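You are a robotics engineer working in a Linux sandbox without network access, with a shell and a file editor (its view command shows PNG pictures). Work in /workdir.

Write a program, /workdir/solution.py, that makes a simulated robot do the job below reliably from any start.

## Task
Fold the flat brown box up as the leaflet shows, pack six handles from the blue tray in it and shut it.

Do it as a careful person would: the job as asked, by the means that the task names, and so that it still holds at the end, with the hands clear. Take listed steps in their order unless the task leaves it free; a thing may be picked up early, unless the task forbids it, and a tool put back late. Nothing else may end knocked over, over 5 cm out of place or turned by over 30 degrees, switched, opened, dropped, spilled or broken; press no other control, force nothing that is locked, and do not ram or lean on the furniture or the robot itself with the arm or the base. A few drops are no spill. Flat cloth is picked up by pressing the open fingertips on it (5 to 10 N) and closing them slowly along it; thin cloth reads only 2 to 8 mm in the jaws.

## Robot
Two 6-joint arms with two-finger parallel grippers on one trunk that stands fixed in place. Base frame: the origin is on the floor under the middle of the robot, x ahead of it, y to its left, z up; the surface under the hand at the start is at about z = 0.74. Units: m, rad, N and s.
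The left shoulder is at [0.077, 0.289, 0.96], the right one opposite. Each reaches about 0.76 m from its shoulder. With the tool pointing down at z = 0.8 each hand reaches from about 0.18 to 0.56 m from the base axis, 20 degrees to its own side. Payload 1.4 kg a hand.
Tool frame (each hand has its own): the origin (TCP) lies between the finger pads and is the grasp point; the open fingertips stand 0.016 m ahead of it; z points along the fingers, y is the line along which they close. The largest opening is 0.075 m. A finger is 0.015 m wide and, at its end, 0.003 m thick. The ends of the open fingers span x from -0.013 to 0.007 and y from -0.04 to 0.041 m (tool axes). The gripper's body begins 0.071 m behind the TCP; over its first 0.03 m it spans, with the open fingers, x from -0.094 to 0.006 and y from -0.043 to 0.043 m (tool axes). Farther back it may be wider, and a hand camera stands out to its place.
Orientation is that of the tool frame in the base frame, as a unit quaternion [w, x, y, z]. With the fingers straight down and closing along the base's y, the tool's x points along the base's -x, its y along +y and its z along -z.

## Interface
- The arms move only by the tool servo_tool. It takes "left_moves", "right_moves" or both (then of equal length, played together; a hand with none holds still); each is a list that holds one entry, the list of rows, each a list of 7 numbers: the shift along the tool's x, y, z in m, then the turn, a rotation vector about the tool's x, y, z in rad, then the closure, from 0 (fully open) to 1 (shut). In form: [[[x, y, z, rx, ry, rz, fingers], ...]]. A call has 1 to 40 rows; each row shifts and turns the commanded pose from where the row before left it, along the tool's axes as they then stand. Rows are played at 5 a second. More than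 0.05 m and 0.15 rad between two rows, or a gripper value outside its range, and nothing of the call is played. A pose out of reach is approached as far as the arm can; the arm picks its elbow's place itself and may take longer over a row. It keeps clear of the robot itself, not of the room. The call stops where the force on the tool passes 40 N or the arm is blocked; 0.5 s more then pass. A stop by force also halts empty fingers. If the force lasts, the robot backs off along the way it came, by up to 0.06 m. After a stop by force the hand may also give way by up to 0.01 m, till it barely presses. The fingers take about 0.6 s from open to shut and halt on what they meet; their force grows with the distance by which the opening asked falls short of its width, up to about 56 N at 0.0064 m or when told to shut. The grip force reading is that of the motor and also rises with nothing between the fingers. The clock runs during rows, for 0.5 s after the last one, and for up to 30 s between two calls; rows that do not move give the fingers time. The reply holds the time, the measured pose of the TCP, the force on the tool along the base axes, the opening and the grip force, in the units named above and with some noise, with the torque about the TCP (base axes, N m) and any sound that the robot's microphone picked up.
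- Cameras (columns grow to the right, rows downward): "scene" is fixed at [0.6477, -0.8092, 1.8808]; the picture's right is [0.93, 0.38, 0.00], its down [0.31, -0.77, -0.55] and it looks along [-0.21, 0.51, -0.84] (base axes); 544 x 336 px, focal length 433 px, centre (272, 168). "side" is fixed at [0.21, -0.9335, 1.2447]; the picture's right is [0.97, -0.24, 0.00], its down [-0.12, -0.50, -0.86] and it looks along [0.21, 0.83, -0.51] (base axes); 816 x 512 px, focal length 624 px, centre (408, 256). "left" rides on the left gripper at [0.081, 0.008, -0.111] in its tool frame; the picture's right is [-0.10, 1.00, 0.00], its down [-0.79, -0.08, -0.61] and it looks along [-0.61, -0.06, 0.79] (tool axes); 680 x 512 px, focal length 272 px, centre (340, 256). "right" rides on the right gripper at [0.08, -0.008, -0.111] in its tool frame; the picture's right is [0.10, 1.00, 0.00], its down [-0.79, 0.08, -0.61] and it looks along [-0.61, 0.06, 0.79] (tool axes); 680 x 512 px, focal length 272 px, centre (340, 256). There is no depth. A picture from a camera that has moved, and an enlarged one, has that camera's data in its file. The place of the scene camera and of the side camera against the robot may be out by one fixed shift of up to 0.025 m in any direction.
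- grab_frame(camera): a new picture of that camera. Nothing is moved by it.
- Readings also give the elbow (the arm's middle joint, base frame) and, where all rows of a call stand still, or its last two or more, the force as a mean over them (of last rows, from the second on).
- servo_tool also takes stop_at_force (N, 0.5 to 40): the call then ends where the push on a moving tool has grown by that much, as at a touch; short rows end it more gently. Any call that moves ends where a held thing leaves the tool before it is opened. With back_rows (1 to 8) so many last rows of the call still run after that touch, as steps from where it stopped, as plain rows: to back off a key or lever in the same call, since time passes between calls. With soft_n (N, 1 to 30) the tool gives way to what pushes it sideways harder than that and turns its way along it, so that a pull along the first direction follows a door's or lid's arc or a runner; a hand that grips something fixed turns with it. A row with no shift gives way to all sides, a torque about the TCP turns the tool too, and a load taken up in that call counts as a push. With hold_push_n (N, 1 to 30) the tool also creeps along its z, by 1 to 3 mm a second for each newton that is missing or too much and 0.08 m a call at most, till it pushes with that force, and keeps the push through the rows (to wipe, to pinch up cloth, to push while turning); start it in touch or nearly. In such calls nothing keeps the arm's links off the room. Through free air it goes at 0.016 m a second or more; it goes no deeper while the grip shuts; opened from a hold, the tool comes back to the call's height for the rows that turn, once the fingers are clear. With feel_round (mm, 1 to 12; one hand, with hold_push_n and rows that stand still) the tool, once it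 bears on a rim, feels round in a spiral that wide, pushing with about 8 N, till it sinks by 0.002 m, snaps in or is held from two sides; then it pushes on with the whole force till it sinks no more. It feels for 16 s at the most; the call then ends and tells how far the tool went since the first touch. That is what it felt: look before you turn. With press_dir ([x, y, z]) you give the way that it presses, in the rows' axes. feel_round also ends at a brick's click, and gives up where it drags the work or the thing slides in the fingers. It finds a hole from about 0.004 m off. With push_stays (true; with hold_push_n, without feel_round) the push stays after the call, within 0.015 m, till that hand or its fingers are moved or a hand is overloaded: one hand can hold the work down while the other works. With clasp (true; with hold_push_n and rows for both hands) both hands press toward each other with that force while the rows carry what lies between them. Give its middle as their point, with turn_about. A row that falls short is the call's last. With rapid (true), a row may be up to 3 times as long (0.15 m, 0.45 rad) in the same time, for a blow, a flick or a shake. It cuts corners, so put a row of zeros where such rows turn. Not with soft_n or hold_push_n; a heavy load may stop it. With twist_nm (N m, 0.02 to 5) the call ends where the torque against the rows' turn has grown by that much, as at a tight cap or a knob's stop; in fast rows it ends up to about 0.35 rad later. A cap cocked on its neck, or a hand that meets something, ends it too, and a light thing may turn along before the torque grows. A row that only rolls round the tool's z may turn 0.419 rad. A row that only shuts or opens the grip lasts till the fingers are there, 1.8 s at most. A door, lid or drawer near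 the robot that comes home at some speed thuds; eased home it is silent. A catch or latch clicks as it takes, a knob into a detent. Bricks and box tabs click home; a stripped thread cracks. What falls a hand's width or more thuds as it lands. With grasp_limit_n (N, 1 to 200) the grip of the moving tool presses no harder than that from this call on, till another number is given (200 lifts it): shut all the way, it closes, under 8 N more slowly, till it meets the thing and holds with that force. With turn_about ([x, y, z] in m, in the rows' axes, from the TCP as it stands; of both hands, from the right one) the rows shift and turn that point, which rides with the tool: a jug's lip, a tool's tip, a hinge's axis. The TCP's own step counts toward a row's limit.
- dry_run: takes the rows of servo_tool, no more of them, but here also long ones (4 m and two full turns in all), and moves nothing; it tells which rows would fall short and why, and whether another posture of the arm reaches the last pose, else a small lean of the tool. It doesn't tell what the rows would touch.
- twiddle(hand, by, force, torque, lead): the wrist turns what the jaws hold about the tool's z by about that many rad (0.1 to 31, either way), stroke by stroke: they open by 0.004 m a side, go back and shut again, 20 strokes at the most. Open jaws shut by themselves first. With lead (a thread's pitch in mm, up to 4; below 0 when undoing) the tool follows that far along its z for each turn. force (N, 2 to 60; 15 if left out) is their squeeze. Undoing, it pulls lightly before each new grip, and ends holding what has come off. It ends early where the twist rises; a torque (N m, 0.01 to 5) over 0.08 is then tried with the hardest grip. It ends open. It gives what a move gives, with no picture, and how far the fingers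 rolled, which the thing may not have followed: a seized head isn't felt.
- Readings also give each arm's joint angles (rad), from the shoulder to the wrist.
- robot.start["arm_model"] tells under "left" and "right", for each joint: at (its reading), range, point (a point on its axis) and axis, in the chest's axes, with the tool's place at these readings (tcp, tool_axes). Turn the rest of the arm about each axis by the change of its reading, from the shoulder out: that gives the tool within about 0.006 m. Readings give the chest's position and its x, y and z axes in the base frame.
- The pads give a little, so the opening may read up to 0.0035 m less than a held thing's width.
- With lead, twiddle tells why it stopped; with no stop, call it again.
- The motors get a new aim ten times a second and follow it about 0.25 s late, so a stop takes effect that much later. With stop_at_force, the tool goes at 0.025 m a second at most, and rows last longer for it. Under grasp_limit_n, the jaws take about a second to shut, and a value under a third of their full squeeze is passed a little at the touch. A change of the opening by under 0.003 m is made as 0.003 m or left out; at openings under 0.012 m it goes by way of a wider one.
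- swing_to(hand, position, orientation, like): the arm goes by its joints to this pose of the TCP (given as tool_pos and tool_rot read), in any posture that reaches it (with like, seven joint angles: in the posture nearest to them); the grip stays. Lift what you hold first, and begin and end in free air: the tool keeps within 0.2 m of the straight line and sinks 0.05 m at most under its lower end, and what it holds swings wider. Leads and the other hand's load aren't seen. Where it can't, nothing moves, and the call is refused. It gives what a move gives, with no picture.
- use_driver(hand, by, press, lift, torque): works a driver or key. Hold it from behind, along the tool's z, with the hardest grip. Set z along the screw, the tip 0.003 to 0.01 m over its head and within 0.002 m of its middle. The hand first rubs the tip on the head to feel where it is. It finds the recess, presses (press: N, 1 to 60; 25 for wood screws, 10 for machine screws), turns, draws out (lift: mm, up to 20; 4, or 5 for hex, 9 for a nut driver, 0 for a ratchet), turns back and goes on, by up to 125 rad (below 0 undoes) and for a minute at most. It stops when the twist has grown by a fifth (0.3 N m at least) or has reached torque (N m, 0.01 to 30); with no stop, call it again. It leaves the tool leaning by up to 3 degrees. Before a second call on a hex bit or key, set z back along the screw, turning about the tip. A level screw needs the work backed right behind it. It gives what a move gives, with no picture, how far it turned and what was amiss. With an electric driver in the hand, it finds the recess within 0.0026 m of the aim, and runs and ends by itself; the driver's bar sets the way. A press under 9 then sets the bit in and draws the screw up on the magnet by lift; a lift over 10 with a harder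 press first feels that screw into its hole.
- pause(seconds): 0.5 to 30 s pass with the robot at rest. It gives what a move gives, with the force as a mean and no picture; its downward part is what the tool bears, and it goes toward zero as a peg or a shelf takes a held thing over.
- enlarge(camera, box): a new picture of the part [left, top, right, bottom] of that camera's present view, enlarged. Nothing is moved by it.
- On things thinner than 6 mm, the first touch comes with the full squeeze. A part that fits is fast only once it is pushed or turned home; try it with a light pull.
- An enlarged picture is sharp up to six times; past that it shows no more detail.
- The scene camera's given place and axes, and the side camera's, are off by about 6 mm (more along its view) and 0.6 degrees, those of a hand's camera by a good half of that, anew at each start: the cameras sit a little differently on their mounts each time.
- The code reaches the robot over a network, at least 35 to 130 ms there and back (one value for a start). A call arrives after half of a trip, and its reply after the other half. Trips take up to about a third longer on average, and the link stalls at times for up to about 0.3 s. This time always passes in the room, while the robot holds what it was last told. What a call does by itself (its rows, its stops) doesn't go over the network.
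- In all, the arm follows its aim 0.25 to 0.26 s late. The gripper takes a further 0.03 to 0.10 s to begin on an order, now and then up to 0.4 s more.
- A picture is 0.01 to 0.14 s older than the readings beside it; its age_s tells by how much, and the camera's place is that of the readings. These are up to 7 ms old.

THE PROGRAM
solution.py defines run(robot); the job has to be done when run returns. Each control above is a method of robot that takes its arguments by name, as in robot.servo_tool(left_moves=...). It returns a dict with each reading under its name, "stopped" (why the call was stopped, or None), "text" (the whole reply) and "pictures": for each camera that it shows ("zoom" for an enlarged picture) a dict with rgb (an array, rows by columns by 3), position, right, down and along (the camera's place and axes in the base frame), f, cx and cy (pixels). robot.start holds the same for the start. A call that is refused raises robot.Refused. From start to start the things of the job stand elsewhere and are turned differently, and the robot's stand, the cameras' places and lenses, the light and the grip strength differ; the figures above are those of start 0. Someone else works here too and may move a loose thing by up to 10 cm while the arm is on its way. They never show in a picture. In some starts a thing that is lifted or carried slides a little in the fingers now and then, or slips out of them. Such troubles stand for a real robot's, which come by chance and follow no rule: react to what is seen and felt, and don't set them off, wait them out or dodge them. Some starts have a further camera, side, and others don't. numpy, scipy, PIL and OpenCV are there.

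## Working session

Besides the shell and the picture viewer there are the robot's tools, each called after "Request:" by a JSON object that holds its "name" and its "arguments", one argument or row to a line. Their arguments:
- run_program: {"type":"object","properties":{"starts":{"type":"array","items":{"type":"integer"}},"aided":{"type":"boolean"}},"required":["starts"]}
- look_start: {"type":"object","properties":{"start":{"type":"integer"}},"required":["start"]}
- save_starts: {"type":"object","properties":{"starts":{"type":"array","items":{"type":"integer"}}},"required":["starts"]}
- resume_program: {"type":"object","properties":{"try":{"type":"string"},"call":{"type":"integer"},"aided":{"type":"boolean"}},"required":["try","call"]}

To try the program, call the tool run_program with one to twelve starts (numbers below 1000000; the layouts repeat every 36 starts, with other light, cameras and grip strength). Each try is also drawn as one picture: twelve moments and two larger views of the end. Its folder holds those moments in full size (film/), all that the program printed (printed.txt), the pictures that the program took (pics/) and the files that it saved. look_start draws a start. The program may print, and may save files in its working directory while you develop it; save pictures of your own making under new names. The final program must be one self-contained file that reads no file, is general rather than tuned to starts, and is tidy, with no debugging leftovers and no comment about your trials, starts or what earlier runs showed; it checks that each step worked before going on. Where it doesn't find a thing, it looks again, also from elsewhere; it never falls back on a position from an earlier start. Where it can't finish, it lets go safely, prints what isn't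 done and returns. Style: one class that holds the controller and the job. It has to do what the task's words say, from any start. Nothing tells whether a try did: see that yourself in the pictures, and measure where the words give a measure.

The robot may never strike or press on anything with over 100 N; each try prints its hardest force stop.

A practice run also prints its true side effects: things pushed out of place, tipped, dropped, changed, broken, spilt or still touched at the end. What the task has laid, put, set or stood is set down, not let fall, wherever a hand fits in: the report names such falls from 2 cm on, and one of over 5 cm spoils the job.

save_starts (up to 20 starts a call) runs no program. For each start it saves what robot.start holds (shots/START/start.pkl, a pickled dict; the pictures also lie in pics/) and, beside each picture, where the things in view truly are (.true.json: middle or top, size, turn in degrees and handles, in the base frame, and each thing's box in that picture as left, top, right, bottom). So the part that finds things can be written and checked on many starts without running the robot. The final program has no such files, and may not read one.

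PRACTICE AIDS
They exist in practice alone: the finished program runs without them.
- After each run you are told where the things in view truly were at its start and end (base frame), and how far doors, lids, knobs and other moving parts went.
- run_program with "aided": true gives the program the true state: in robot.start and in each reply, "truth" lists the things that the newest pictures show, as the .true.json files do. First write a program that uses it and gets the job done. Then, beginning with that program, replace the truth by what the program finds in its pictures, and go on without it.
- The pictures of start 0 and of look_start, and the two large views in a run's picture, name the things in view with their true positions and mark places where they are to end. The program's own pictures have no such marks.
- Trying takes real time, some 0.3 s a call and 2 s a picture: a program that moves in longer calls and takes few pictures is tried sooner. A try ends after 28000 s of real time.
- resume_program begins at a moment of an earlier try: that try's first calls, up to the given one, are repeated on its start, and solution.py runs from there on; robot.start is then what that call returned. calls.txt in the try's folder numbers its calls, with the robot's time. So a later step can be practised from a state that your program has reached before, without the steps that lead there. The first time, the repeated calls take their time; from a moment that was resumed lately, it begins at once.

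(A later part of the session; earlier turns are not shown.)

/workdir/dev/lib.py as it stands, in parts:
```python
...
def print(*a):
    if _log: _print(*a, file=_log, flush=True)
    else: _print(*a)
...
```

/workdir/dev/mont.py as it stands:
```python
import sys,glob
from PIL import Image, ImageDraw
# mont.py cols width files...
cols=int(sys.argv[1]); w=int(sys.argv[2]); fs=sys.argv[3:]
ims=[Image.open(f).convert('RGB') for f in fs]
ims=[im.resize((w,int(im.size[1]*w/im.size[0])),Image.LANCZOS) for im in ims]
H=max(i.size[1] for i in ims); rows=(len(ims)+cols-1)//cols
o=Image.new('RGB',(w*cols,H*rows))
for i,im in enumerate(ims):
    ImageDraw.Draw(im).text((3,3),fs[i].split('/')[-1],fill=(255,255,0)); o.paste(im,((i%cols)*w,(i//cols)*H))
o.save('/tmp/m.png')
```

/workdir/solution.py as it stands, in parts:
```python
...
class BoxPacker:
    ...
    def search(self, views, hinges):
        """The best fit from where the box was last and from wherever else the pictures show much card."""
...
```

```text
start 23: the program ran to its end; ended at 1217 s after 645 calls; force stops 0; side effects: none; picture: runs/118_start23/film.png
truly, at the start (base frame, m): flat brown box middle [0.45, -0.139, 0.741], turned 172.0 degrees; handle middle [0.494, 0.109, 0.757], turned 87.0 degrees; flat brown box inside top [0.45, -0.141, 0.743], turned 172.0 degrees; handle middle [0.325, 0.131, 0.757], turned 91.0 degrees; handle middle [0.503, 0.18, 0.757], turned 77.0 degrees; handle middle [0.334, 0.202, 0.757], turned 81.0 degrees; handle middle [0.419, 0.191, 0.757], turned 88.0 degrees; handle middle [0.409, 0.12, 0.757], turned 80.0 degrees; flat brown box right front ear middle [0.355, -0.022, 0.741], turned to -0.0 degrees (shut 90.0, open 0.0); flat brown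 box right side middle [0.34, -0.124, 0.741], turned to 0.0 degrees (shut 90.0, open 0.0); blue tray middle [0.414, 0.155, 0.746], turned 83.0 degrees; flat brown box right back ear middle [0.326, -0.223, 0.741], turned to 0.0 degrees (shut 90.0, open 0.0); flat brown box front wall middle [0.464, -0.039, 0.741], turned to -0.0 degrees (shut 90.0, open 0.0); flat brown box wall top middle [0.468, -0.012, 0.741], turned to -0.0 degrees (shut 90.0, open 0.0); flat brown box inner wall middle [0.471, 0.014, 0.741], turned to 0.0 degrees (shut 90.0, open 0.0); flat brown box back wall middle [0.436, -0.239, 0.741], turned to -0.0 degrees (shut 90.0, open 0.0)
truly, at the end (base frame, m): flat brown box middle [0.409, -0.119, 0.741], turned 155.0 degrees; handle middle [0.43, -0.174, 0.756], turned 66.0 degrees; flat brown box inside top [0.408, -0.121, 0.743], turned 155.0 degrees; handle middle [0.462, -0.104, 0.756], turned 64.0 degrees; handle middle [0.448, -0.139, 0.756], turned 68.0 degrees; handle middle [0.364, -0.143, 0.756], turned 63.0 degrees; handle middle [0.396, -0.077, 0.756], turned 64.0 degrees; handle middle [0.38, -0.109, 0.756], turned 66.0 degrees; flat brown box back wall middle [0.376, -0.19, 0.766], turned to 87.2 degrees (shut 90.0, open 0.0); flat brown box right back ear middle [0.323, -0.16, 0.766], turned to 89.6 degrees (shut 90.0, open 0.0); flat brown box left back ear middle [0.432, -0.211, 0.766], turned to 89.5 degrees (shut 90.0, open 0.0); blue tray middle [0.414, 0.155, 0.746], turned 83.0 degrees; flat brown box lid middle [0.406, -0.126, 0.793], turned to 89.9 degrees (shut 90.0, open 0.0); flat brown box right lid wing middle [0.332, -0.087, 0.775], turned to 87.5 degrees (shut 90.0, open 0.0); flat brown box right side middle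 [0.33, -0.083, 0.766], turned to 88.9 degrees (shut 90.0, open 0.0); flat brown box left lid wing middle [0.482, -0.157, 0.775], turned to 87.5 degrees (shut 90.0, open 0.0)
truly, parts that move: flat brown box right front ear turns from 90 (shut) to 0 (open) degrees: -0 at the start, -7.8 to 157.9 on the way, 89.6 at the end; flat brown box right side turns from 90 (shut) to 0 (open) degrees: 0 at the start, 0 to 140 on the way, 88.9 at the end; flat brown box right back ear turns from 90 (shut) to 0 (open) degrees: 0 at the start, -8.1 to 156.7 on the way, 89.6 at the end; flat brown box front wall turns from 90 (shut) to 0 (open) degrees: -0 at the start, -1.6 to 91.1 on the way, 89.5 at the end; flat brown box wall top turns from 90 (shut) to 0 (open) degrees: -0 at the start, -0.2 to 98.7 on the way, 80.8 at the end; flat brown box inner wall turns from 90 (shut) to 0 (open) degrees: 0 at the start, 0 to 109.3 on the way, 98.3 at the end; flat brown box back wall turns from 90 (shut) to 0 (open) degrees: -0 at the start, -1.2 to 90.6 on the way, 87.2 at the end; flat brown box right lid wing turns from 90 (shut) to 0 (open) degrees: 0 at the start, 0 to 149.2 on the way, 87.5 at the end
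The box is folded, holds the six handles and is shut.

start 24: the program ran to its end; ended at 1416 s after 709 calls; force stops 0; side effects: none; picture: runs/118_start24/film.png
truly, at the start (base frame, m): flat brown box middle [0.382, -0.224, 0.741], turned 174.0 degrees; handle middle [0.58, 0.001, 0.757], turned -93.0 degrees; flat brown box inside top [0.382, -0.225, 0.743], turned 174.0 degrees; handle middle [0.581, 0.073, 0.757], turned -83.0 degrees; handle middle [0.41, 0.004, 0.757], turned -97.0 degrees; handle middle [0.411, 0.076, 0.757], turned -87.0 degrees; handle middle [0.496, 0.075, 0.757], turned -94.0 degrees; handle middle [0.495, 0.003, 0.757], turned -86.0 degrees; flat brown box front wall middle [0.393, -0.123, 0.741], turned to -0.0 degrees (shut 90.0, open 0.0); flat brown box right side middle [0.272, -0.212, 0.741], turned to 0.0 degrees (shut 90.0, open 0.0); flat brown box right front ear middle [0.283, -0.11, 0.741], turned to -0.0 degrees (shut 90.0, open 0.0); flat brown box wall top middle [0.396, -0.096, 0.741], turned to -0.0 degrees (shut 90.0, open 0.0); flat brown box inner wall middle [0.398, -0.069, 0.741], turned to 0.0 degrees (shut 90.0, open 0.0); flat brown box back wall middle [0.372, -0.324, 0.741], turned to -0.0 degrees (shut 90.0, open 0.0); flat brown box right back ear middle [0.262, -0.312, 0.741], turned to 0.0 degrees (shut 90.0, open 0.0); flat brown box left side middle [0.493, -0.235, 0.741], turned to 0.0 degrees (shut 90.0, open 0.0)
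truly, at the end (base frame, m): flat brown box middle [0.396, -0.152, 0.741], turned 158.0 degrees; handle middle [0.409, -0.201, 0.756], turned -112.0 degrees; flat brown box inside top [0.395, -0.154, 0.743], turned 158.0 degrees; handle middle [0.435, -0.13, 0.756], turned -111.0 degrees; handle middle [0.424, -0.166, 0.756], turned -112.0 degrees; handle middle [0.34, -0.174, 0.756], turned -111.0 degrees; handle middle [0.373, -0.104, 0.756], turned -115.0 degrees; flat brown box right back ear middle [0.312, -0.197, 0.766], turned to 89.6 degrees (shut 90.0, open 0.0); flat brown box back wall middle [0.366, -0.224, 0.766], turned to 87.3 degrees (shut 90.0, open 0.0); flat brown box left back ear middle [0.423, -0.243, 0.766], turned to 89.5 degrees (shut 90.0, open 0.0); flat brown box lid middle [0.393, -0.159, 0.792], turned to 91.0 degrees (shut 90.0, open 0.0); flat brown box right lid wing middle [0.318, -0.124, 0.773], turned to 87.6 degrees (shut 90.0, open 0.0); flat brown box right side middle [0.315, -0.119, 0.766], turned to 89.0 degrees (shut 90.0, open 0.0); flat brown box left lid wing middle [0.471, -0.187, 0.773], turned to 87.6 degrees (shut 90.0, open 0.0); flat brown box left side middle [0.476, -0.186, 0.766], turned to 89.0 degrees (shut 90.0, open 0.0); flat brown box wall top middle [0.424, -0.084, 0.79], turned to 81.2 degrees (shut 90.0, open 0.0)
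truly, parts that move: flat brown box front wall turns from 90 (shut) to 0 (open) degrees: -0 at the start, -3.1 to 91.3 on the way, 89.5 at the end; flat brown box right side turns from 90 (shut) to 0 (open) degrees: 0 at the start, 0 to 140.3 on the way, 89 at the end; flat brown box right front ear turns from 90 (shut) to 0 (open) degrees: -0 at the start, -8.5 to 156.6 on the way, 89.6 at the end; flat brown box wall top turns from 90 (shut) to 0 (open) degrees: -0 at the start, -0.2 to 98.2 on the way, 81.2 at the end; flat brown box inner wall turns from 90 (shut) to 0 (open) degrees: 0 at the start, 0 to 108 on the way, 97.9 at the end; flat brown box back wall turns from 90 (shut) to 0 (open) degrees: -0 at the start, -1.3 to 90.6 on the way, 87.3 at the end; flat brown box right back ear turns from 90 (shut) to 0 (open) degrees: 0 at the start, -8.8 to 156.9 on the way, 89.6 at the end; flat brown box left side turns from 90 (shut) to 0 (open) degrees: 0 at the start, 0 to 139.8 on the way, 89 at the end
The box is folded, holds the six handles and is shut.

start 25: the program ran to its end; ended at 1402 s after 718 calls; force stops 1, the hardest at 40 N; side effects: none; picture: runs/118_start25/film.png
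truly, at the start (base frame, m): flat brown box middle [0.447, -0.178, 0.741], turned 176.0 degrees; handle middle [0.537, 0.199, 0.757], turned -72.0 degrees; flat brown box inside top [0.447, -0.18, 0.743], turned 176.0 degrees; handle middle [0.454, 0.184, 0.757], turned -83.0 degrees; handle middle [0.55, 0.128, 0.757], turned -82.0 degrees; handle middle [0.466, 0.113, 0.757], turned -75.0 degrees; handle middle [0.37, 0.169, 0.757], turned -76.0 degrees; handle middle [0.383, 0.099, 0.757], turned -86.0 degrees; blue tray middle [0.46, 0.149, 0.746], turned -80.0 degrees; flat brown box right front ear middle [0.344, -0.068, 0.741], turned to -0.0 degrees (shut 90.0, open 0.0); flat brown box right side middle [0.336, -0.17, 0.741], turned to 0.0 degrees (shut 90.0, open 0.0); flat brown box inner wall middle [0.458, -0.024, 0.741], turned to 0.0 degrees (shut 90.0, open 0.0); flat brown box front wall middle [0.454, -0.078, 0.741], turned to -0.0 degrees (shut 90.0, open 0.0); flat brown box wall top middle [0.456, -0.05, 0.741], turned to -0.0 degrees (shut 90.0, open 0.0); flat brown box right back ear middle [0.329, -0.27, 0.741], turned to 0.0 degrees (shut 90.0, open 0.0); flat brown box back wall middle [0.439, -0.279, 0.741], turned to -0.0 degrees (shut 90.0, open 0.0)
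truly, at the end (base frame, m): flat brown box middle [0.416, -0.119, 0.741], turned 156.0 degrees; handle middle [0.428, -0.17, 0.756], turned -113.0 degrees; flat brown box inside top [0.415, -0.12, 0.743], turned 156.0 degrees; handle middle [0.458, -0.098, 0.756], turned -113.0 degrees; handle middle [0.443, -0.133, 0.756], turned -116.0 degrees; handle middle [0.364, -0.141, 0.756], turned -10.0 degrees; handle middle [0.394, -0.071, 0.756], turned -112.0 degrees; handle middle [0.377, -0.103, 0.756], turned -113.0 degrees; flat brown box right back ear middle [0.331, -0.161, 0.766], turned to 90.0 degrees (shut 90.0, open 0.0); flat brown box back wall middle [0.384, -0.189, 0.766], turned to 87.7 degrees (shut 90.0, open 0.0); flat brown box left back ear middle [0.44, -0.21, 0.766], turned to 90.0 degrees (shut 90.0, open 0.0); flat brown box lid middle [0.413, -0.125, 0.79], turned to 92.0 degrees (shut 90.0, open 0.0); flat brown box right lid wing middle [0.339, -0.088, 0.772], turned to 87.6 degrees (shut 90.0, open 0.0); blue tray middle [0.46, 0.149, 0.746], turned -80.0 degrees; flat brown box right side middle [0.337, -0.083, 0.766], turned to 89.1 degrees (shut 90.0, open 0.0); flat brown box left lid wing middle [0.49, -0.156, 0.772], turned to 87.6 degrees (shut 90.0, open 0.0)
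truly, parts that move: flat brown box right front ear turns from 90 (shut) to 0 (open) degrees: -0 at the start, -8.4 to 154.8 on the way, 89.6 at the end; flat brown box right side turns from 90 (shut) to 0 (open) degrees: 0 at the start, 0 to 140.3 on the way, 89.1 at the end; flat brown box inner wall turns from 90 (shut) to 0 (open) degrees: 0 at the start, 0 to 109.3 on the way, 97.7 at the end; flat brown box front wall turns from 90 (shut) to 0 (open) degrees: -0 at the start, -0.1 to 91 on the way, 89.5 at the end; flat brown box wall top turns from 90 (shut) to 0 (open) degrees: -0 at the start, -0.2 to 98.4 on the way, 81.4 at the end; flat brown box right back ear turns from 90 (shut) to 0 (open) degrees: 0 at the start, -8.7 to 157.1 on the way, 90 at the end; flat brown box back wall turns from 90 (shut) to 0 (open) degrees: -0 at the start, -0.6 to 90.6 on the way, 87.7 at the end; flat brown box right lid wing turns from 90 (shut) to 0 (open) degrees: 0 at the start, 0 to 149.4 on the way, 87.6 at the end
Letting go and looking again: stopped in row 2 (left hand): the force on the tool passed its limit at 40 N (the readings are from after the stop); the commanded pose is now the measured one.
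The box is folded, holds the six handles and is shut.

start 26: the program ran to its end; ended at 1287 s after 630 calls; force stops 0; side effects: none; picture: runs/118_start26/film.png
truly, at the start (base frame, m): flat brown box middle [0.43, -0.124, 0.741], turned 170.0 degrees; handle middle [0.362, 0.164, 0.757], turned -88.0 degrees; flat brown box inside top [0.43, -0.125, 0.743], turned 170.0 degrees; handle middle [0.52, 0.26, 0.757], turned -74.0 degrees; handle middle [0.351, 0.235, 0.757], turned -78.0 degrees; handle middle [0.446, 0.176, 0.757], turned -77.0 degrees; handle middle [0.435, 0.248, 0.757], turned -85.0 degrees; handle middle [0.53, 0.189, 0.757], turned -84.0 degrees; flat brown box right front ear middle [0.339, -0.003, 0.741], turned to -0.0 degrees (shut 90.0, open 0.0); flat brown box right side middle [0.321, -0.104, 0.741], turned to 0.0 degrees (shut 90.0, open 0.0); blue tray middle [0.441, 0.212, 0.746], turned -82.0 degrees; flat brown box front wall middle [0.447, -0.024, 0.741], turned to -0.0 degrees (shut 90.0, open 0.0); flat brown box right back ear middle [0.304, -0.203, 0.741], turned to 0.0 degrees (shut 90.0, open 0.0); flat brown box wall top middle [0.452, 0.003, 0.741], turned to -0.0 degrees (shut 90.0, open 0.0); flat brown box inner wall middle [0.457, 0.029, 0.741], turned to 0.0 degrees (shut 90.0, open 0.0); flat brown box back wall middle [0.412, -0.223, 0.741], turned to -0.0 degrees (shut 90.0, open 0.0)
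truly, at the end (base frame, m): flat brown box middle [0.413, -0.118, 0.741], turned 154.0 degrees; handle middle [0.423, -0.168, 0.756], turned -115.0 degrees; flat brown box inside top [0.412, -0.119, 0.743], turned 154.0 degrees; handle middle [0.463, -0.102, 0.756], turned -116.0 degrees; handle middle [0.441, -0.135, 0.756], turned -116.0 degrees; handle middle [0.359, -0.137, 0.756], turned -115.0 degrees; handle middle [0.394, -0.067, 0.756], turned -114.0 degrees; handle middle [0.374, -0.102, 0.756], turned -116.0 degrees; flat brown box back wall middle [0.379, -0.188, 0.766], turned to 87.1 degrees (shut 90.0, open 0.0); flat brown box right back ear middle [0.327, -0.158, 0.766], turned to 89.4 degrees (shut 90.0, open 0.0); blue tray middle [0.441, 0.212, 0.746], turned -82.0 degrees; flat brown box left back ear middle [0.435, -0.21, 0.766], turned to 89.4 degrees (shut 90.0, open 0.0); flat brown box lid middle [0.41, -0.125, 0.793], turned to 90.2 degrees (shut 90.0, open 0.0); flat brown box right lid wing middle [0.337, -0.085, 0.775], turned to 87.5 degrees (shut 90.0, open 0.0); flat brown box right side middle [0.335, -0.08, 0.766], turned to 88.9 degrees (shut 90.0, open 0.0); flat brown box left lid wing middle [0.486, -0.157, 0.775], turned to 87.5 degrees (shut 90.0, open 0.0)
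truly, parts that move: flat brown box right front ear turns from 90 (shut) to 0 (open) degrees: -0 at the start, -7.4 to 156.8 on the way, 89.6 at the end; flat brown box right side turns from 90 (shut) to 0 (open) degrees: 0 at the start, 0 to 139.8 on the way, 88.9 at the end; flat brown box front wall turns from 90 (shut) to 0 (open) degrees: -0 at the start, -0.2 to 91.3 on the way, 89.4 at the end; flat brown box right back ear turns from 90 (shut) to 0 (open) degrees: 0 at the start, -7.7 to 157.1 on the way, 89.4 at the end; flat brown box wall top turns from 90 (shut) to 0 (open) degrees: -0 at the start, -0.2 to 98.6 on the way, 83 at the end; flat brown box inner wall turns from 90 (shut) to 0 (open) degrees: 0 at the start, 0 to 108.5 on the way, 96.1 at the end; flat brown box back wall turns from 90 (shut) to 0 (open) degrees: -0 at the start, -0.9 to 90.5 on the way, 87.1 at the end; flat brown box right lid wing turns from 90 (shut) to 0 (open) degrees: 0 at the start, 0 to 148.9 on the way, 87.5 at the end
The box is folded, holds the six handles and is shut.

start 27: the program ran to its end; ended at 1393 s after 705 calls; force stops 0; side effects: none; picture: runs/118_start27/film.png
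truly, at the start (base frame, m): flat brown box middle [0.412, -0.235, 0.741], turned -175.0 degrees; handle middle [0.523, 0.138, 0.757], turned 78.0 degrees; flat brown box inside top [0.412, -0.236, 0.743], turned -175.0 degrees; handle middle [0.421, 0.094, 0.757], turned 81.0 degrees; handle middle [0.584, 0.045, 0.757], turned 77.0 degrees; handle middle [0.604, 0.114, 0.757], turned 67.0 degrees; handle middle [0.502, 0.069, 0.757], turned 70.0 degrees; handle middle [0.441, 0.163, 0.757], turned 71.0 degrees; flat brown box right front ear middle [0.293, -0.143, 0.741], turned to -0.0 degrees (shut 90.0, open 0.0); flat brown box front wall middle [0.403, -0.134, 0.741], turned to -0.0 degrees (shut 90.0, open 0.0); flat brown box wall top middle [0.401, -0.107, 0.741], turned to -0.0 degrees (shut 90.0, open 0.0); flat brown box inner wall middle [0.398, -0.08, 0.741], turned to 0.0 degrees (shut 90.0, open 0.0); flat brown box right side middle [0.302, -0.245, 0.741], turned to 0.0 degrees (shut 90.0, open 0.0); flat brown box left front ear middle [0.513, -0.123, 0.741], turned to -0.0 degrees (shut 90.0, open 0.0); flat brown box right back ear middle [0.311, -0.344, 0.741], turned to 0.0 degrees (shut 90.0, open 0.0); flat brown box back wall middle [0.421, -0.335, 0.741], turned to -0.0 degrees (shut 90.0, open 0.0)
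truly, at the end (base frame, m): flat brown box middle [0.411, -0.124, 0.741], turned 155.0 degrees; handle middle [0.43, -0.18, 0.756], turned 63.0 degrees; flat brown box inside top [0.41, -0.126, 0.743], turned 155.0 degrees; handle middle [0.451, -0.146, 0.756], turned 67.0 degrees; handle middle [0.368, -0.15, 0.756], turned 63.0 degrees; handle middle [0.403, -0.081, 0.756], turned 65.0 degrees; handle middle [0.387, -0.117, 0.756], turned 66.0 degrees; flat brown box back wall middle [0.378, -0.195, 0.766], turned to 87.1 degrees (shut 90.0, open 0.0); flat brown box right back ear middle [0.325, -0.166, 0.766], turned to 89.4 degrees (shut 90.0, open 0.0); flat brown box left back ear middle [0.434, -0.216, 0.766], turned to 89.4 degrees (shut 90.0, open 0.0); flat brown box lid middle [0.407, -0.131, 0.793], turned to 89.9 degrees (shut 90.0, open 0.0); flat brown box right lid wing middle [0.334, -0.093, 0.775], turned to 87.5 degrees (shut 90.0, open 0.0); flat brown box right side middle [0.332, -0.088, 0.766], turned to 88.9 degrees (shut 90.0, open 0.0); flat brown box left lid wing middle [0.484, -0.162, 0.775], turned to 87.5 degrees (shut 90.0, open 0.0); flat brown box left side middle [0.489, -0.161, 0.766], turned to 88.9 degrees (shut 90.0, open 0.0); blue tray middle [0.512, 0.104, 0.746], turned 73.0 degrees
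truly, parts that move: flat brown box right front ear turns from 90 (shut) to 0 (open) degrees: -0 at the start, -9 to 156.4 on the way, 89.6 at the end; flat brown box front wall turns from 90 (shut) to 0 (open) degrees: -0 at the start, -2.6 to 91.4 on the way, 89.4 at the end; flat brown box wall top turns from 90 (shut) to 0 (open) degrees: -0 at the start, -0.2 to 98.2 on the way, 82.2 at the end; flat brown box inner wall turns from 90 (shut) to 0 (open) degrees: 0 at the start, 0 to 108.5 on the way, 96.9 at the end; flat brown box right side turns from 90 (shut) to 0 (open) degrees: 0 at the start, 0 to 140.6 on the way, 88.9 at the end; flat brown box left front ear turns from 90 (shut) to 0 (open) degrees: -0 at the start, -0.7 to 156 on the way, 89.6 at the end; flat brown box right back ear turns from 90 (shut) to 0 (open) degrees: 0 at the start, -9.3 to 156.8 on the way, 89.4 at the end; flat brown box back wall turns from 90 (shut) to 0 (open) degrees: -0 at the start, -1 to 90.6 on the way, 87.1 at the end
The box is folded, holds the six handles and is shut.

start 28: the program ran to its end; ended at 1391 s after 720 calls; force stops 0; side effects: none; picture: runs/118_start28/film.png
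truly, at the start (base frame, m): flat brown box middle [0.483, -0.141, 0.741], turned 177.0 degrees; handle middle [0.578, 0.227, 0.757], turned -90.0 degrees; flat brown box inside top [0.483, -0.143, 0.743], turned 177.0 degrees; handle middle [0.4, 0.179, 0.757], turned -104.0 degrees; handle middle [0.41, 0.251, 0.757], turned -94.0 degrees; handle middle [0.494, 0.239, 0.757], turned -101.0 degrees; handle middle [0.484, 0.167, 0.757], turned -93.0 degrees; handle middle [0.568, 0.155, 0.757], turned -100.0 degrees; flat brown box right side middle [0.373, -0.135, 0.741], turned to 0.0 degrees (shut 90.0, open 0.0); flat brown box right front ear middle [0.379, -0.033, 0.741], turned to -0.0 degrees (shut 90.0, open 0.0); flat brown box right back ear middle [0.368, -0.235, 0.741], turned to 0.0 degrees (shut 90.0, open 0.0); flat brown box front wall middle [0.489, -0.041, 0.741], turned to -0.0 degrees (shut 90.0, open 0.0); flat brown box wall top middle [0.49, -0.013, 0.741], turned to -0.0 degrees (shut 90.0, open 0.0); flat brown box inner wall middle [0.492, 0.014, 0.741], turned to 0.0 degrees (shut 90.0, open 0.0); flat brown box back wall middle [0.478, -0.242, 0.741], turned to -0.0 degrees (shut 90.0, open 0.0); flat brown box right lid wing middle [0.372, -0.335, 0.741], turned to 0.0 degrees (shut 90.0, open 0.0)
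truly, at the end (base frame, m): flat brown box middle [0.416, -0.12, 0.741], turned 156.0 degrees; handle middle [0.428, -0.172, 0.756], turned -112.0 degrees; flat brown box inside top [0.416, -0.122, 0.743], turned 156.0 degrees; handle middle [0.459, -0.1, 0.756], turned -114.0 degrees; handle middle [0.444, -0.136, 0.756], turned -112.0 degrees; handle middle [0.364, -0.143, 0.756], turned -115.0 degrees; handle middle [0.396, -0.075, 0.756], turned -114.0 degrees; handle middle [0.38, -0.107, 0.756], turned -115.0 degrees; flat brown box right back ear middle [0.332, -0.162, 0.766], turned to 90.9 degrees (shut 90.0, open 0.0); flat brown box back wall middle [0.385, -0.191, 0.766], turned to 88.4 degrees (shut 90.0, open 0.0); flat brown box left back ear middle [0.441, -0.211, 0.766], turned to 90.9 degrees (shut 90.0, open 0.0); flat brown box lid middle [0.414, -0.126, 0.791], turned to 90.8 degrees (shut 90.0, open 0.0); blue tray middle [0.489, 0.203, 0.746], turned -98.0 degrees; flat brown box right lid wing middle [0.34, -0.089, 0.772], turned to 87.6 degrees (shut 90.0, open 0.0); flat brown box right side middle [0.337, -0.085, 0.766], turned to 89.0 degrees (shut 90.0, open 0.0); flat brown box left lid wing middle [0.491, -0.157, 0.772], turned to 87.6 degrees (shut 90.0, open 0.0)
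truly, parts that move: flat brown box right side turns from 90 (shut) to 0 (open) degrees: 0 at the start, 0 to 139.6 on the way, 89 at the end; flat brown box right front ear turns from 90 (shut) to 0 (open) degrees: -0 at the start, -7 to 157.1 on the way, 89.6 at the end; flat brown box right back ear turns from 90 (shut) to 0 (open) degrees: 0 at the start, -7.3 to 156.5 on the way, 90.9 at the end; flat brown box front wall turns from 90 (shut) to 0 (open) degrees: -0 at the start, -3.8 to 91.4 on the way, 89.4 at the end; flat brown box wall top turns from 90 (shut) to 0 (open) degrees: -0 at the start, -0.2 to 97.3 on the way, 82.3 at the end; flat brown box inner wall turns from 90 (shut) to 0 (open) degrees: 0 at the start, 0 to 107.8 on the way, 96.7 at the end; flat brown box back wall turns from 90 (shut) to 0 (open) degrees: -0 at the start, -1.9 to 90.6 on the way, 88.4 at the end; flat brown box right lid wing turns from 90 (shut) to 0 (open) degrees: 0 at the start, 0 to 149.7 on the way, 87.6 at the end
Letting go and looking again: the box has moved.
The box is folded, holds the six handles and is shut.

start 29: the program ran to its end; ended at 1403 s after 687 calls; force stops 0; side effects: none; picture: runs/118_start29/film.png
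truly, at the start (base frame, m): flat brown box middle [0.353, -0.202, 0.741], turned -165.0 degrees; handle middle [0.464, 0.118, 0.757], turned -83.0 degrees; flat brown box inside top [0.353, -0.204, 0.743], turned -165.0 degrees; handle middle [0.293, 0.049, 0.757], turned -97.0 degrees; handle middle [0.379, 0.12, 0.757], turned -94.0 degrees; handle middle [0.294, 0.121, 0.757], turned -87.0 degrees; handle middle [0.378, 0.048, 0.757], turned -86.0 degrees; handle middle [0.463, 0.046, 0.757], turned -93.0 degrees; flat brown box front wall middle [0.327, -0.105, 0.741], turned to -0.0 degrees (shut 90.0, open 0.0); blue tray middle [0.379, 0.084, 0.746], turned -91.0 degrees; flat brown box wall top middle [0.32, -0.078, 0.741], turned to -0.0 degrees (shut 90.0, open 0.0); flat brown box left side middle [0.46, -0.174, 0.741], turned to 0.0 degrees (shut 90.0, open 0.0); flat brown box right side middle [0.246, -0.23, 0.741], turned to 0.0 degrees (shut 90.0, open 0.0); flat brown box left front ear middle [0.434, -0.075, 0.741], turned to -0.0 degrees (shut 90.0, open 0.0); flat brown box inner wall middle [0.314, -0.052, 0.741], turned to 0.0 degrees (shut 90.0, open 0.0); flat brown box back wall middle [0.378, -0.3, 0.741], turned to -0.0 degrees (shut 90.0, open 0.0)
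truly, at the end (base frame, m): flat brown box middle [0.414, -0.117, 0.741], turned 160.0 degrees; handle middle [0.43, -0.166, 0.756], turned -110.0 degrees; flat brown box inside top [0.414, -0.119, 0.743], turned 160.0 degrees; handle middle [0.457, -0.096, 0.756], turned -109.0 degrees; handle middle [0.444, -0.133, 0.756], turned -108.0 degrees; handle middle [0.364, -0.141, 0.756], turned -109.0 degrees; flat brown box right back ear middle [0.333, -0.165, 0.766], turned to 89.4 degrees (shut 90.0, open 0.0); flat brown box back wall middle [0.387, -0.19, 0.766], turned to 87.1 degrees (shut 90.0, open 0.0); flat brown box left back ear middle [0.444, -0.207, 0.765], turned to 89.5 degrees (shut 90.0, open 0.0); flat brown box lid middle [0.412, -0.124, 0.793], turned to 90.3 degrees (shut 90.0, open 0.0); blue tray middle [0.379, 0.084, 0.746], turned -91.0 degrees; flat brown box right lid wing middle [0.336, -0.092, 0.774], turned to 88.4 degrees (shut 90.0, open 0.0); flat brown box right side middle [0.333, -0.087, 0.766], turned to 88.9 degrees (shut 90.0, open 0.0); flat brown box left lid wing middle [0.491, -0.149, 0.774], turned to 88.2 degrees (shut 90.0, open 0.0); flat brown box left side middle [0.495, -0.147, 0.766], turned to 91.0 degrees (shut 90.0, open 0.0); flat brown box right front ear middle [0.386, -0.028, 0.766], turned to 89.6 degrees (shut 90.0, open 0.0)
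truly, parts that move: flat brown box front wall turns from 90 (shut) to 0 (open) degrees: -0 at the start, -0.1 to 91.3 on the way, 89.4 at the end; flat brown box wall top turns from 90 (shut) to 0 (open) degrees: -0 at the start, -0.2 to 98.8 on the way, 83.9 at the end; flat brown box left side turns from 90 (shut) to 0 (open) degrees: 0 at the start, 0 to 138.9 on the way, 91 at the end; flat brown box right side turns from 90 (shut) to 0 (open) degrees: 0 at the start, 0 to 140.8 on the way, 88.9 at the end; flat brown box left front ear turns from 90 (shut) to 0 (open) degrees: -0 at the start, -9 to 149.4 on the way, 89.6 at the end; flat brown box inner wall turns from 90 (shut) to 0 (open) degrees: 0 at the start, 0 to 107.5 on the way, 95.2 at the end; flat brown box back wall turns from 90 (shut) to 0 (open) degrees: -0 at the start, -0.4 to 90.6 on the way, 87.1 at the end; flat brown box right front ear turns from 90 (shut) to 0 (open) degrees: -0 at the start, -13 to 156.7 on the way, 89.6 at the end
The box is folded, holds the six handles and is shut.

start 30: the program ran to its end; ended at 1275 s after 640 calls; force stops 0; side effects: none; picture: runs/118_start30/film.png
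truly, at the start (base frame, m): flat brown box middle [0.381, -0.17, 0.741], turned -177.0 degrees; handle middle [0.335, 0.092, 0.757], turned -82.0 degrees; flat brown box inside top [0.381, -0.172, 0.743], turned -177.0 degrees; handle middle [0.42, 0.097, 0.757], turned -89.0 degrees; handle middle [0.25, 0.087, 0.757], turned -93.0 degrees; handle middle [0.246, 0.159, 0.757], turned -83.0 degrees; handle middle [0.331, 0.164, 0.757], turned -90.0 degrees; handle middle [0.415, 0.169, 0.757], turned -79.0 degrees; blue tray middle [0.333, 0.128, 0.746], turned -87.0 degrees; flat brown box right side middle [0.27, -0.175, 0.741], turned to 0.0 degrees (shut 90.0, open 0.0); flat brown box right front ear middle [0.266, -0.073, 0.741], turned to -0.0 degrees (shut 90.0, open 0.0); flat brown box front wall middle [0.376, -0.07, 0.741], turned to -0.0 degrees (shut 90.0, open 0.0); flat brown box wall top middle [0.375, -0.042, 0.741], turned to -0.0 degrees (shut 90.0, open 0.0); flat brown box inner wall middle [0.374, -0.015, 0.741], turned to 0.0 degrees (shut 90.0, open 0.0); flat brown box right back ear middle [0.275, -0.275, 0.741], turned to 0.0 degrees (shut 90.0, open 0.0); flat brown box back wall middle [0.385, -0.271, 0.741], turned to -0.0 degrees (shut 90.0, open 0.0)
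truly, at the end (base frame, m): flat brown box middle [0.411, -0.12, 0.741], turned 157.0 degrees; handle middle [0.423, -0.17, 0.756], turned -115.0 degrees; flat brown box inside top [0.41, -0.122, 0.743], turned 157.0 degrees; handle middle [0.451, -0.098, 0.756], turned -111.0 degrees; handle middle [0.357, -0.143, 0.756], turned -110.0 degrees; handle middle [0.388, -0.071, 0.756], turned -111.0 degrees; handle middle [0.373, -0.108, 0.756], turned -110.0 degrees; flat brown box right back ear middle [0.327, -0.164, 0.766], turned to 89.4 degrees (shut 90.0, open 0.0); flat brown box back wall middle [0.381, -0.192, 0.766], turned to 87.2 degrees (shut 90.0, open 0.0); blue tray middle [0.333, 0.128, 0.746], turned -87.0 degrees; flat brown box left back ear middle [0.437, -0.211, 0.766], turned to 89.4 degrees (shut 90.0, open 0.0); flat brown box lid middle [0.408, -0.127, 0.793], turned to 90.3 degrees (shut 90.0, open 0.0); flat brown box right lid wing middle [0.334, -0.091, 0.774], turned to 88.1 degrees (shut 90.0, open 0.0); flat brown box right side middle [0.331, -0.086, 0.766], turned to 88.9 degrees (shut 90.0, open 0.0); flat brown box left lid wing middle [0.486, -0.156, 0.774], turned to 87.6 degrees (shut 90.0, open 0.0); flat brown box left side middle [0.491, -0.154, 0.766], turned to 88.9 degrees (shut 90.0, open 0.0)
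truly, parts that move: flat brown box right side turns from 90 (shut) to 0 (open) degrees: 0 at the start, 0 to 140.3 on the way, 88.9 at the end; flat brown box right front ear turns from 90 (shut) to 0 (open) degrees: -0 at the start, -1.1 to 156.9 on the way, 89.6 at the end; flat brown box front wall turns from 90 (shut) to 0 (open) degrees: -0 at the start, -0.7 to 90.7 on the way, 89.4 at the end; flat brown box wall top turns from 90 (shut) to 0 (open) degrees: -0 at the start, -0.2 to 97.6 on the way, 81.9 at the end; flat brown box inner wall turns from 90 (shut) to 0 (open) degrees: 0 at the start, 0 to 109.1 on the way, 97.2 at the end; flat brown box right back ear turns from 90 (shut) to 0 (open) degrees: 0 at the start, -12 to 156.6 on the way, 89.4 at the end; flat brown box back wall turns from 90 (shut) to 0 (open) degrees: -0 at the start, -0.7 to 90.6 on the way, 87.2 at the end; flat brown box right lid wing turns from 90 (shut) to 0 (open) degrees: 0 at the start, 0 to 150.7 on the way, 88.1 at the end
Letting go and looking again: out of reach.
The box is folded, holds the six handles and is shut.

start 31: the program ran to its end; ended at 1612 s after 818 calls; force stops 1, the hardest at 40 N; side effects: none; picture: runs/118_start31/film.png
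truly, at the start (base frame, m): flat brown box middle [0.43, -0.259, 0.741], turned 166.0 degrees; handle middle [0.575, 0.056, 0.757], turned -91.0 degrees; flat brown box inside top [0.43, -0.261, 0.743], turned 166.0 degrees; handle middle [0.479, -0.002, 0.757], turned -94.0 degrees; handle middle [0.396, 0.011, 0.757], turned -105.0 degrees; handle middle [0.407, 0.082, 0.757], turned -95.0 degrees; handle middle [0.491, 0.069, 0.757], turned -102.0 degrees; handle middle [0.563, -0.016, 0.757], turned -101.0 degrees; flat brown box right side middle [0.323, -0.233, 0.741], turned to 0.0 degrees (shut 90.0, open 0.0); flat brown box right front ear middle [0.347, -0.134, 0.741], turned to -0.0 degrees (shut 90.0, open 0.0); flat brown box right back ear middle [0.299, -0.331, 0.741], turned to 0.0 degrees (shut 90.0, open 0.0); blue tray middle [0.485, 0.033, 0.746], turned -99.0 degrees; flat brown box front wall middle [0.454, -0.161, 0.741], turned to -0.0 degrees (shut 90.0, open 0.0); flat brown box wall top middle [0.46, -0.135, 0.741], turned to -0.0 degrees (shut 90.0, open 0.0); flat brown box back wall middle [0.407, -0.357, 0.741], turned to -0.0 degrees (shut 90.0, open 0.0); flat brown box inner wall middle [0.467, -0.108, 0.741], turned to 0.0 degrees (shut 90.0, open 0.0)
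truly, at the end (base frame, m): flat brown box middle [0.408, -0.152, 0.741], turned 156.0 degrees; handle middle [0.422, -0.201, 0.756], turned -116.0 degrees; flat brown box inside top [0.407, -0.153, 0.743], turned 156.0 degrees; handle middle [0.443, -0.128, 0.756], turned -113.0 degrees; handle middle [0.44, -0.167, 0.756], turned -116.0 degrees; handle middle [0.355, -0.171, 0.756], turned -112.0 degrees; handle middle [0.385, -0.102, 0.756], turned -112.0 degrees; flat brown box right back ear middle [0.323, -0.194, 0.766], turned to 89.5 degrees (shut 90.0, open 0.0); flat brown box back wall middle [0.376, -0.222, 0.766], turned to 87.3 degrees (shut 90.0, open 0.0); flat brown box left back ear middle [0.432, -0.243, 0.766], turned to 89.4 degrees (shut 90.0, open 0.0); flat brown box lid middle [0.405, -0.158, 0.79], turned to 92.6 degrees (shut 90.0, open 0.0); flat brown box right lid wing middle [0.331, -0.121, 0.771], turned to 87.7 degrees (shut 90.0, open 0.0); flat brown box right side middle [0.329, -0.116, 0.766], turned to 89.2 degrees (shut 90.0, open 0.0); flat brown box left lid wing middle [0.482, -0.189, 0.771], turned to 87.8 degrees (shut 90.0, open 0.0); flat brown box left side middle [0.487, -0.187, 0.766], turned to 89.7 degrees (shut 90.0, open 0.0); flat brown box wall top middle [0.438, -0.085, 0.79], turned to 81.2 degrees (shut 90.0, open 0.0)
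truly, parts that move: flat brown box right side turns from 90 (shut) to 0 (open) degrees: 0 at the start, 0 to 139.7 on the way, 89.2 at the end; flat brown box right front ear turns from 90 (shut) to 0 (open) degrees: -0 at the start, -10.8 to 157.1 on the way, 89.6 at the end; flat brown box right back ear turns from 90 (shut) to 0 (open) degrees: 0 at the start, -10.8 to 157.4 on the way, 89.5 at the end; flat brown box front wall turns from 90 (shut) to 0 (open) degrees: -0 at the start, -3.5 to 91.4 on the way, 89.5 at the end; flat brown box wall top turns from 90 (shut) to 0 (open) degrees: -0 at the start, -0.2 to 98.5 on the way, 81.2 at the end; flat brown box back wall turns from 90 (shut) to 0 (open) degrees: -0 at the start, -1 to 90.6 on the way, 87.3 at the end; flat brown box inner wall turns from 90 (shut) to 0 (open) degrees: 0 at the start, -0.2 to 108.1 on the way, 97.9 at the end; flat brown box left side turns from 90 (shut) to 0 (open) degrees: 0 at the start, 0 to 138.5 on the way, 89.7 at the end
Letting go and looking again: out of reach.
Letting go and looking again: stopped in row 24 (left hand): the force on the tool passed its limit at 40 N (the readings are from after the stop); the commanded pose is now the measured one.
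The box is folded, holds the six handles and is shut.
```

```bash
cd /workdir; cp solution.py dev/solution_118.py; ls runs/118_start25 runs/118_start25/film; python3 - <<'EOF'
import glob,re
out=[]
for s in range(20,32):
    ps=sorted(glob.glob('runs/118_start%d/pics/*.png'%s),key=lambda p:int(re.search(r'pics/(\d+)',p)[1]))
    out.append(ps[-5]); 
open('/tmp/a.txt','w').write(' '.join(out)); print(out)
EOF
python3 dev/mont.py 4 440 $(cat /tmp/a.txt)
```

```text
runs/118_start25:
calls.txt
film
film.png
pics
printed.txt
solution.py

runs/118_start25/film:
00_0s.png
01_47s.png
02_100s.png
03_152s.png
04_216s.png
05_316s.png
06_489s.png
07_692s.png
08_855s.png
09_998s.png
10_1231s.png
11_1402s.png
['runs/118_start20/pics/643_right.png', 'runs/118_start21/pics/698_right.png', 'runs/118_start22/pics/609_right.png', 'runs/118_start23/pics/631_right.png', 'runs/118_start24/pics/699_right.png', 'runs/118_start25/pics/707_right.png', 'runs/118_start26/pics/615_right.png', 'runs/118_start27/pics/692_right.png', 'runs/118_start28/pics/708_right.png', 'runs/118_start29/pics/674_right.png', 'runs/118_start30/pics/627_right.png', 'runs/118_start31/pics/809_right.png']
```

View /tmp/m.png

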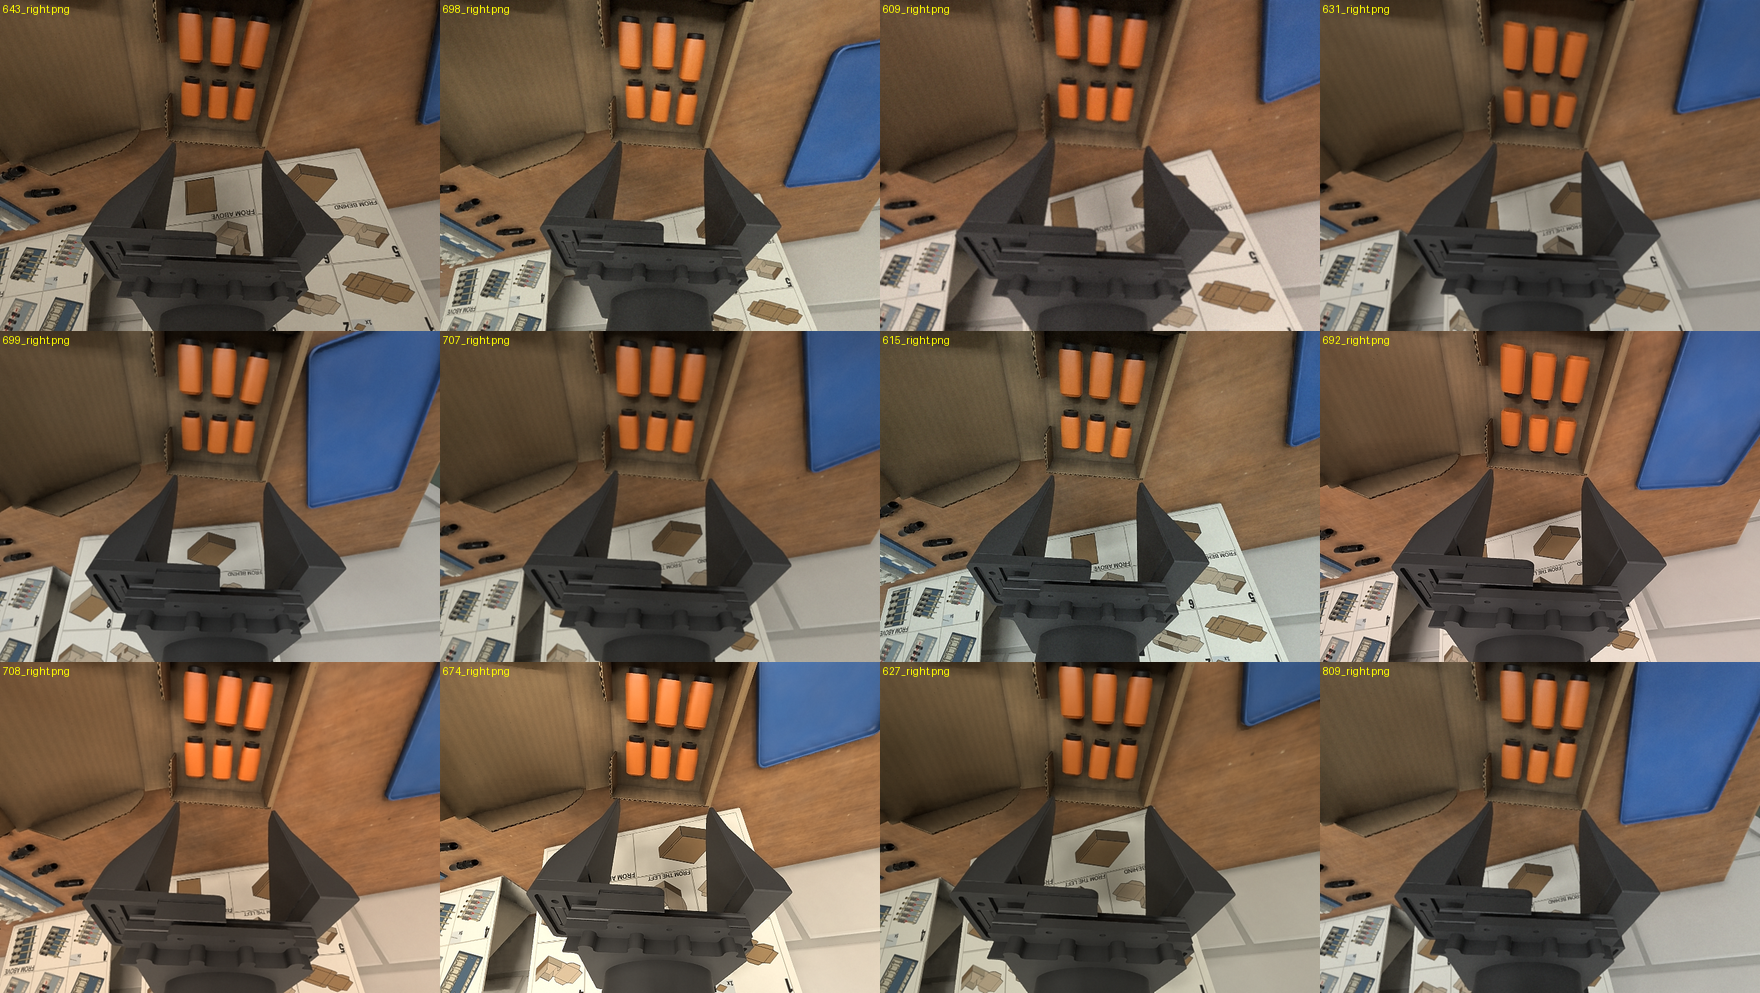

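View /workdir/runs/118_start25/film.png

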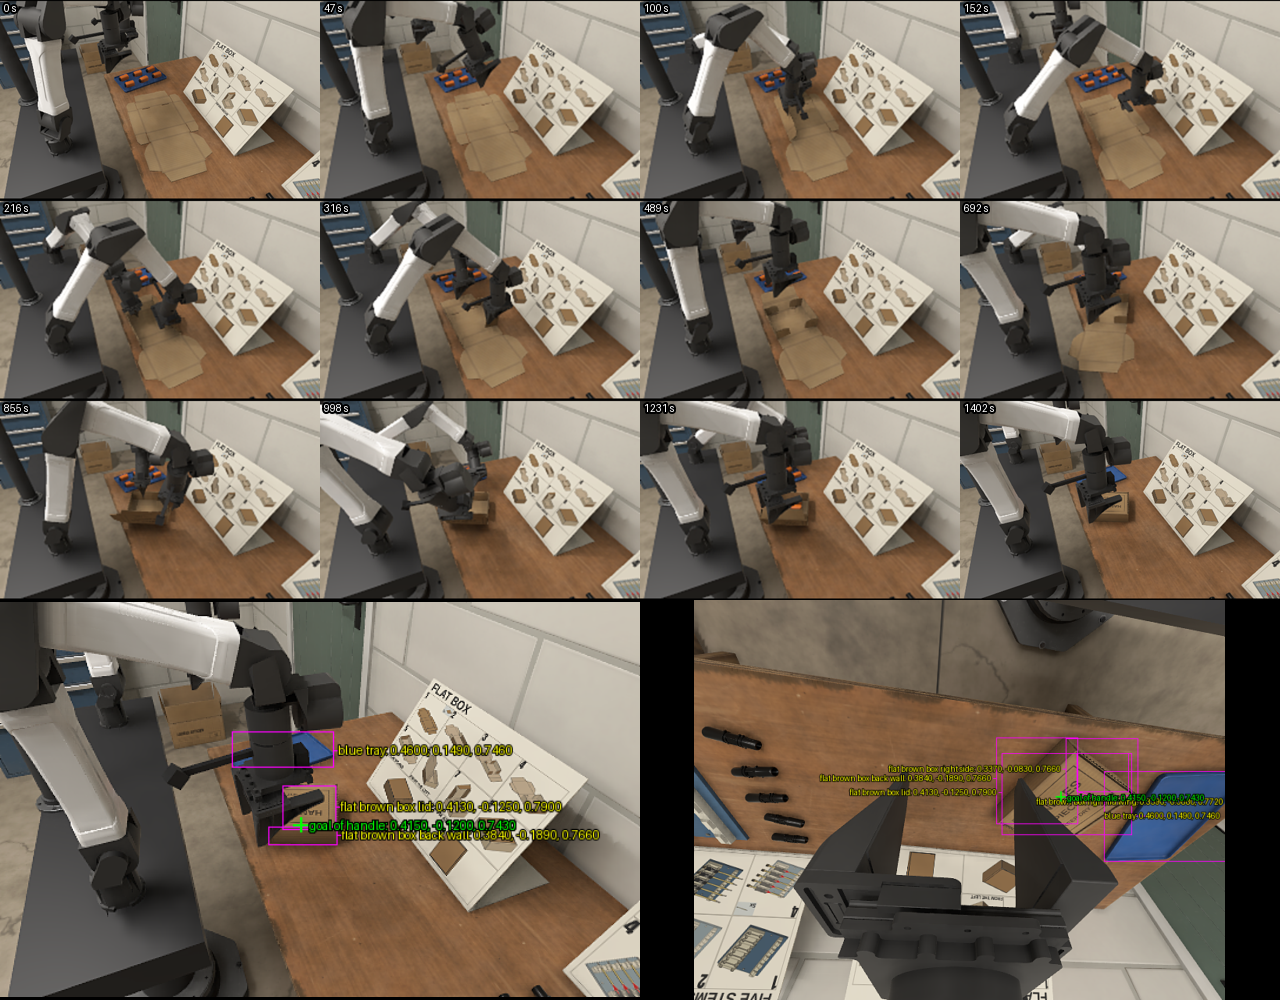

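```bash
cd /workdir; python3 - <<'EOF'
import glob,re
out=[]
for s in range(20,32):
    ps=sorted(glob.glob('runs/118_start%d/pics/*.png'%s),key=lambda p:int(re.search(r'pics/(\d+)',p)[1]))
    out.append(ps[-1]); 
open('/tmp/a.txt','w').write(' '.join(out))
EOF
python3 dev/mont.py 4 440 $(cat /tmp/a.txt); for s in 25 30 31; do echo == $s; awk '{print $3,$4,$5,$6,$7,$8}' runs/118_start$s/calls.txt | sort | uniq -c | sort -rn | head -8; grep -vE "s (servo_tool|grab_frame|pause)$" runs/118_start$s/calls.txt | cut -c1-220; done
```

```text
== 25
    593 s servo_tool    
    114 s grab_frame    
     11 s pause    
== 30
    521 s servo_tool    
    107 s grab_frame    
     11 s pause    
      1 s swing_to    
489 1009.0 s swing_to
== 31
    673 s servo_tool    
    132 s grab_frame    
     12 s pause    
      1 s swing_to    
142 272.9 s swing_to
```

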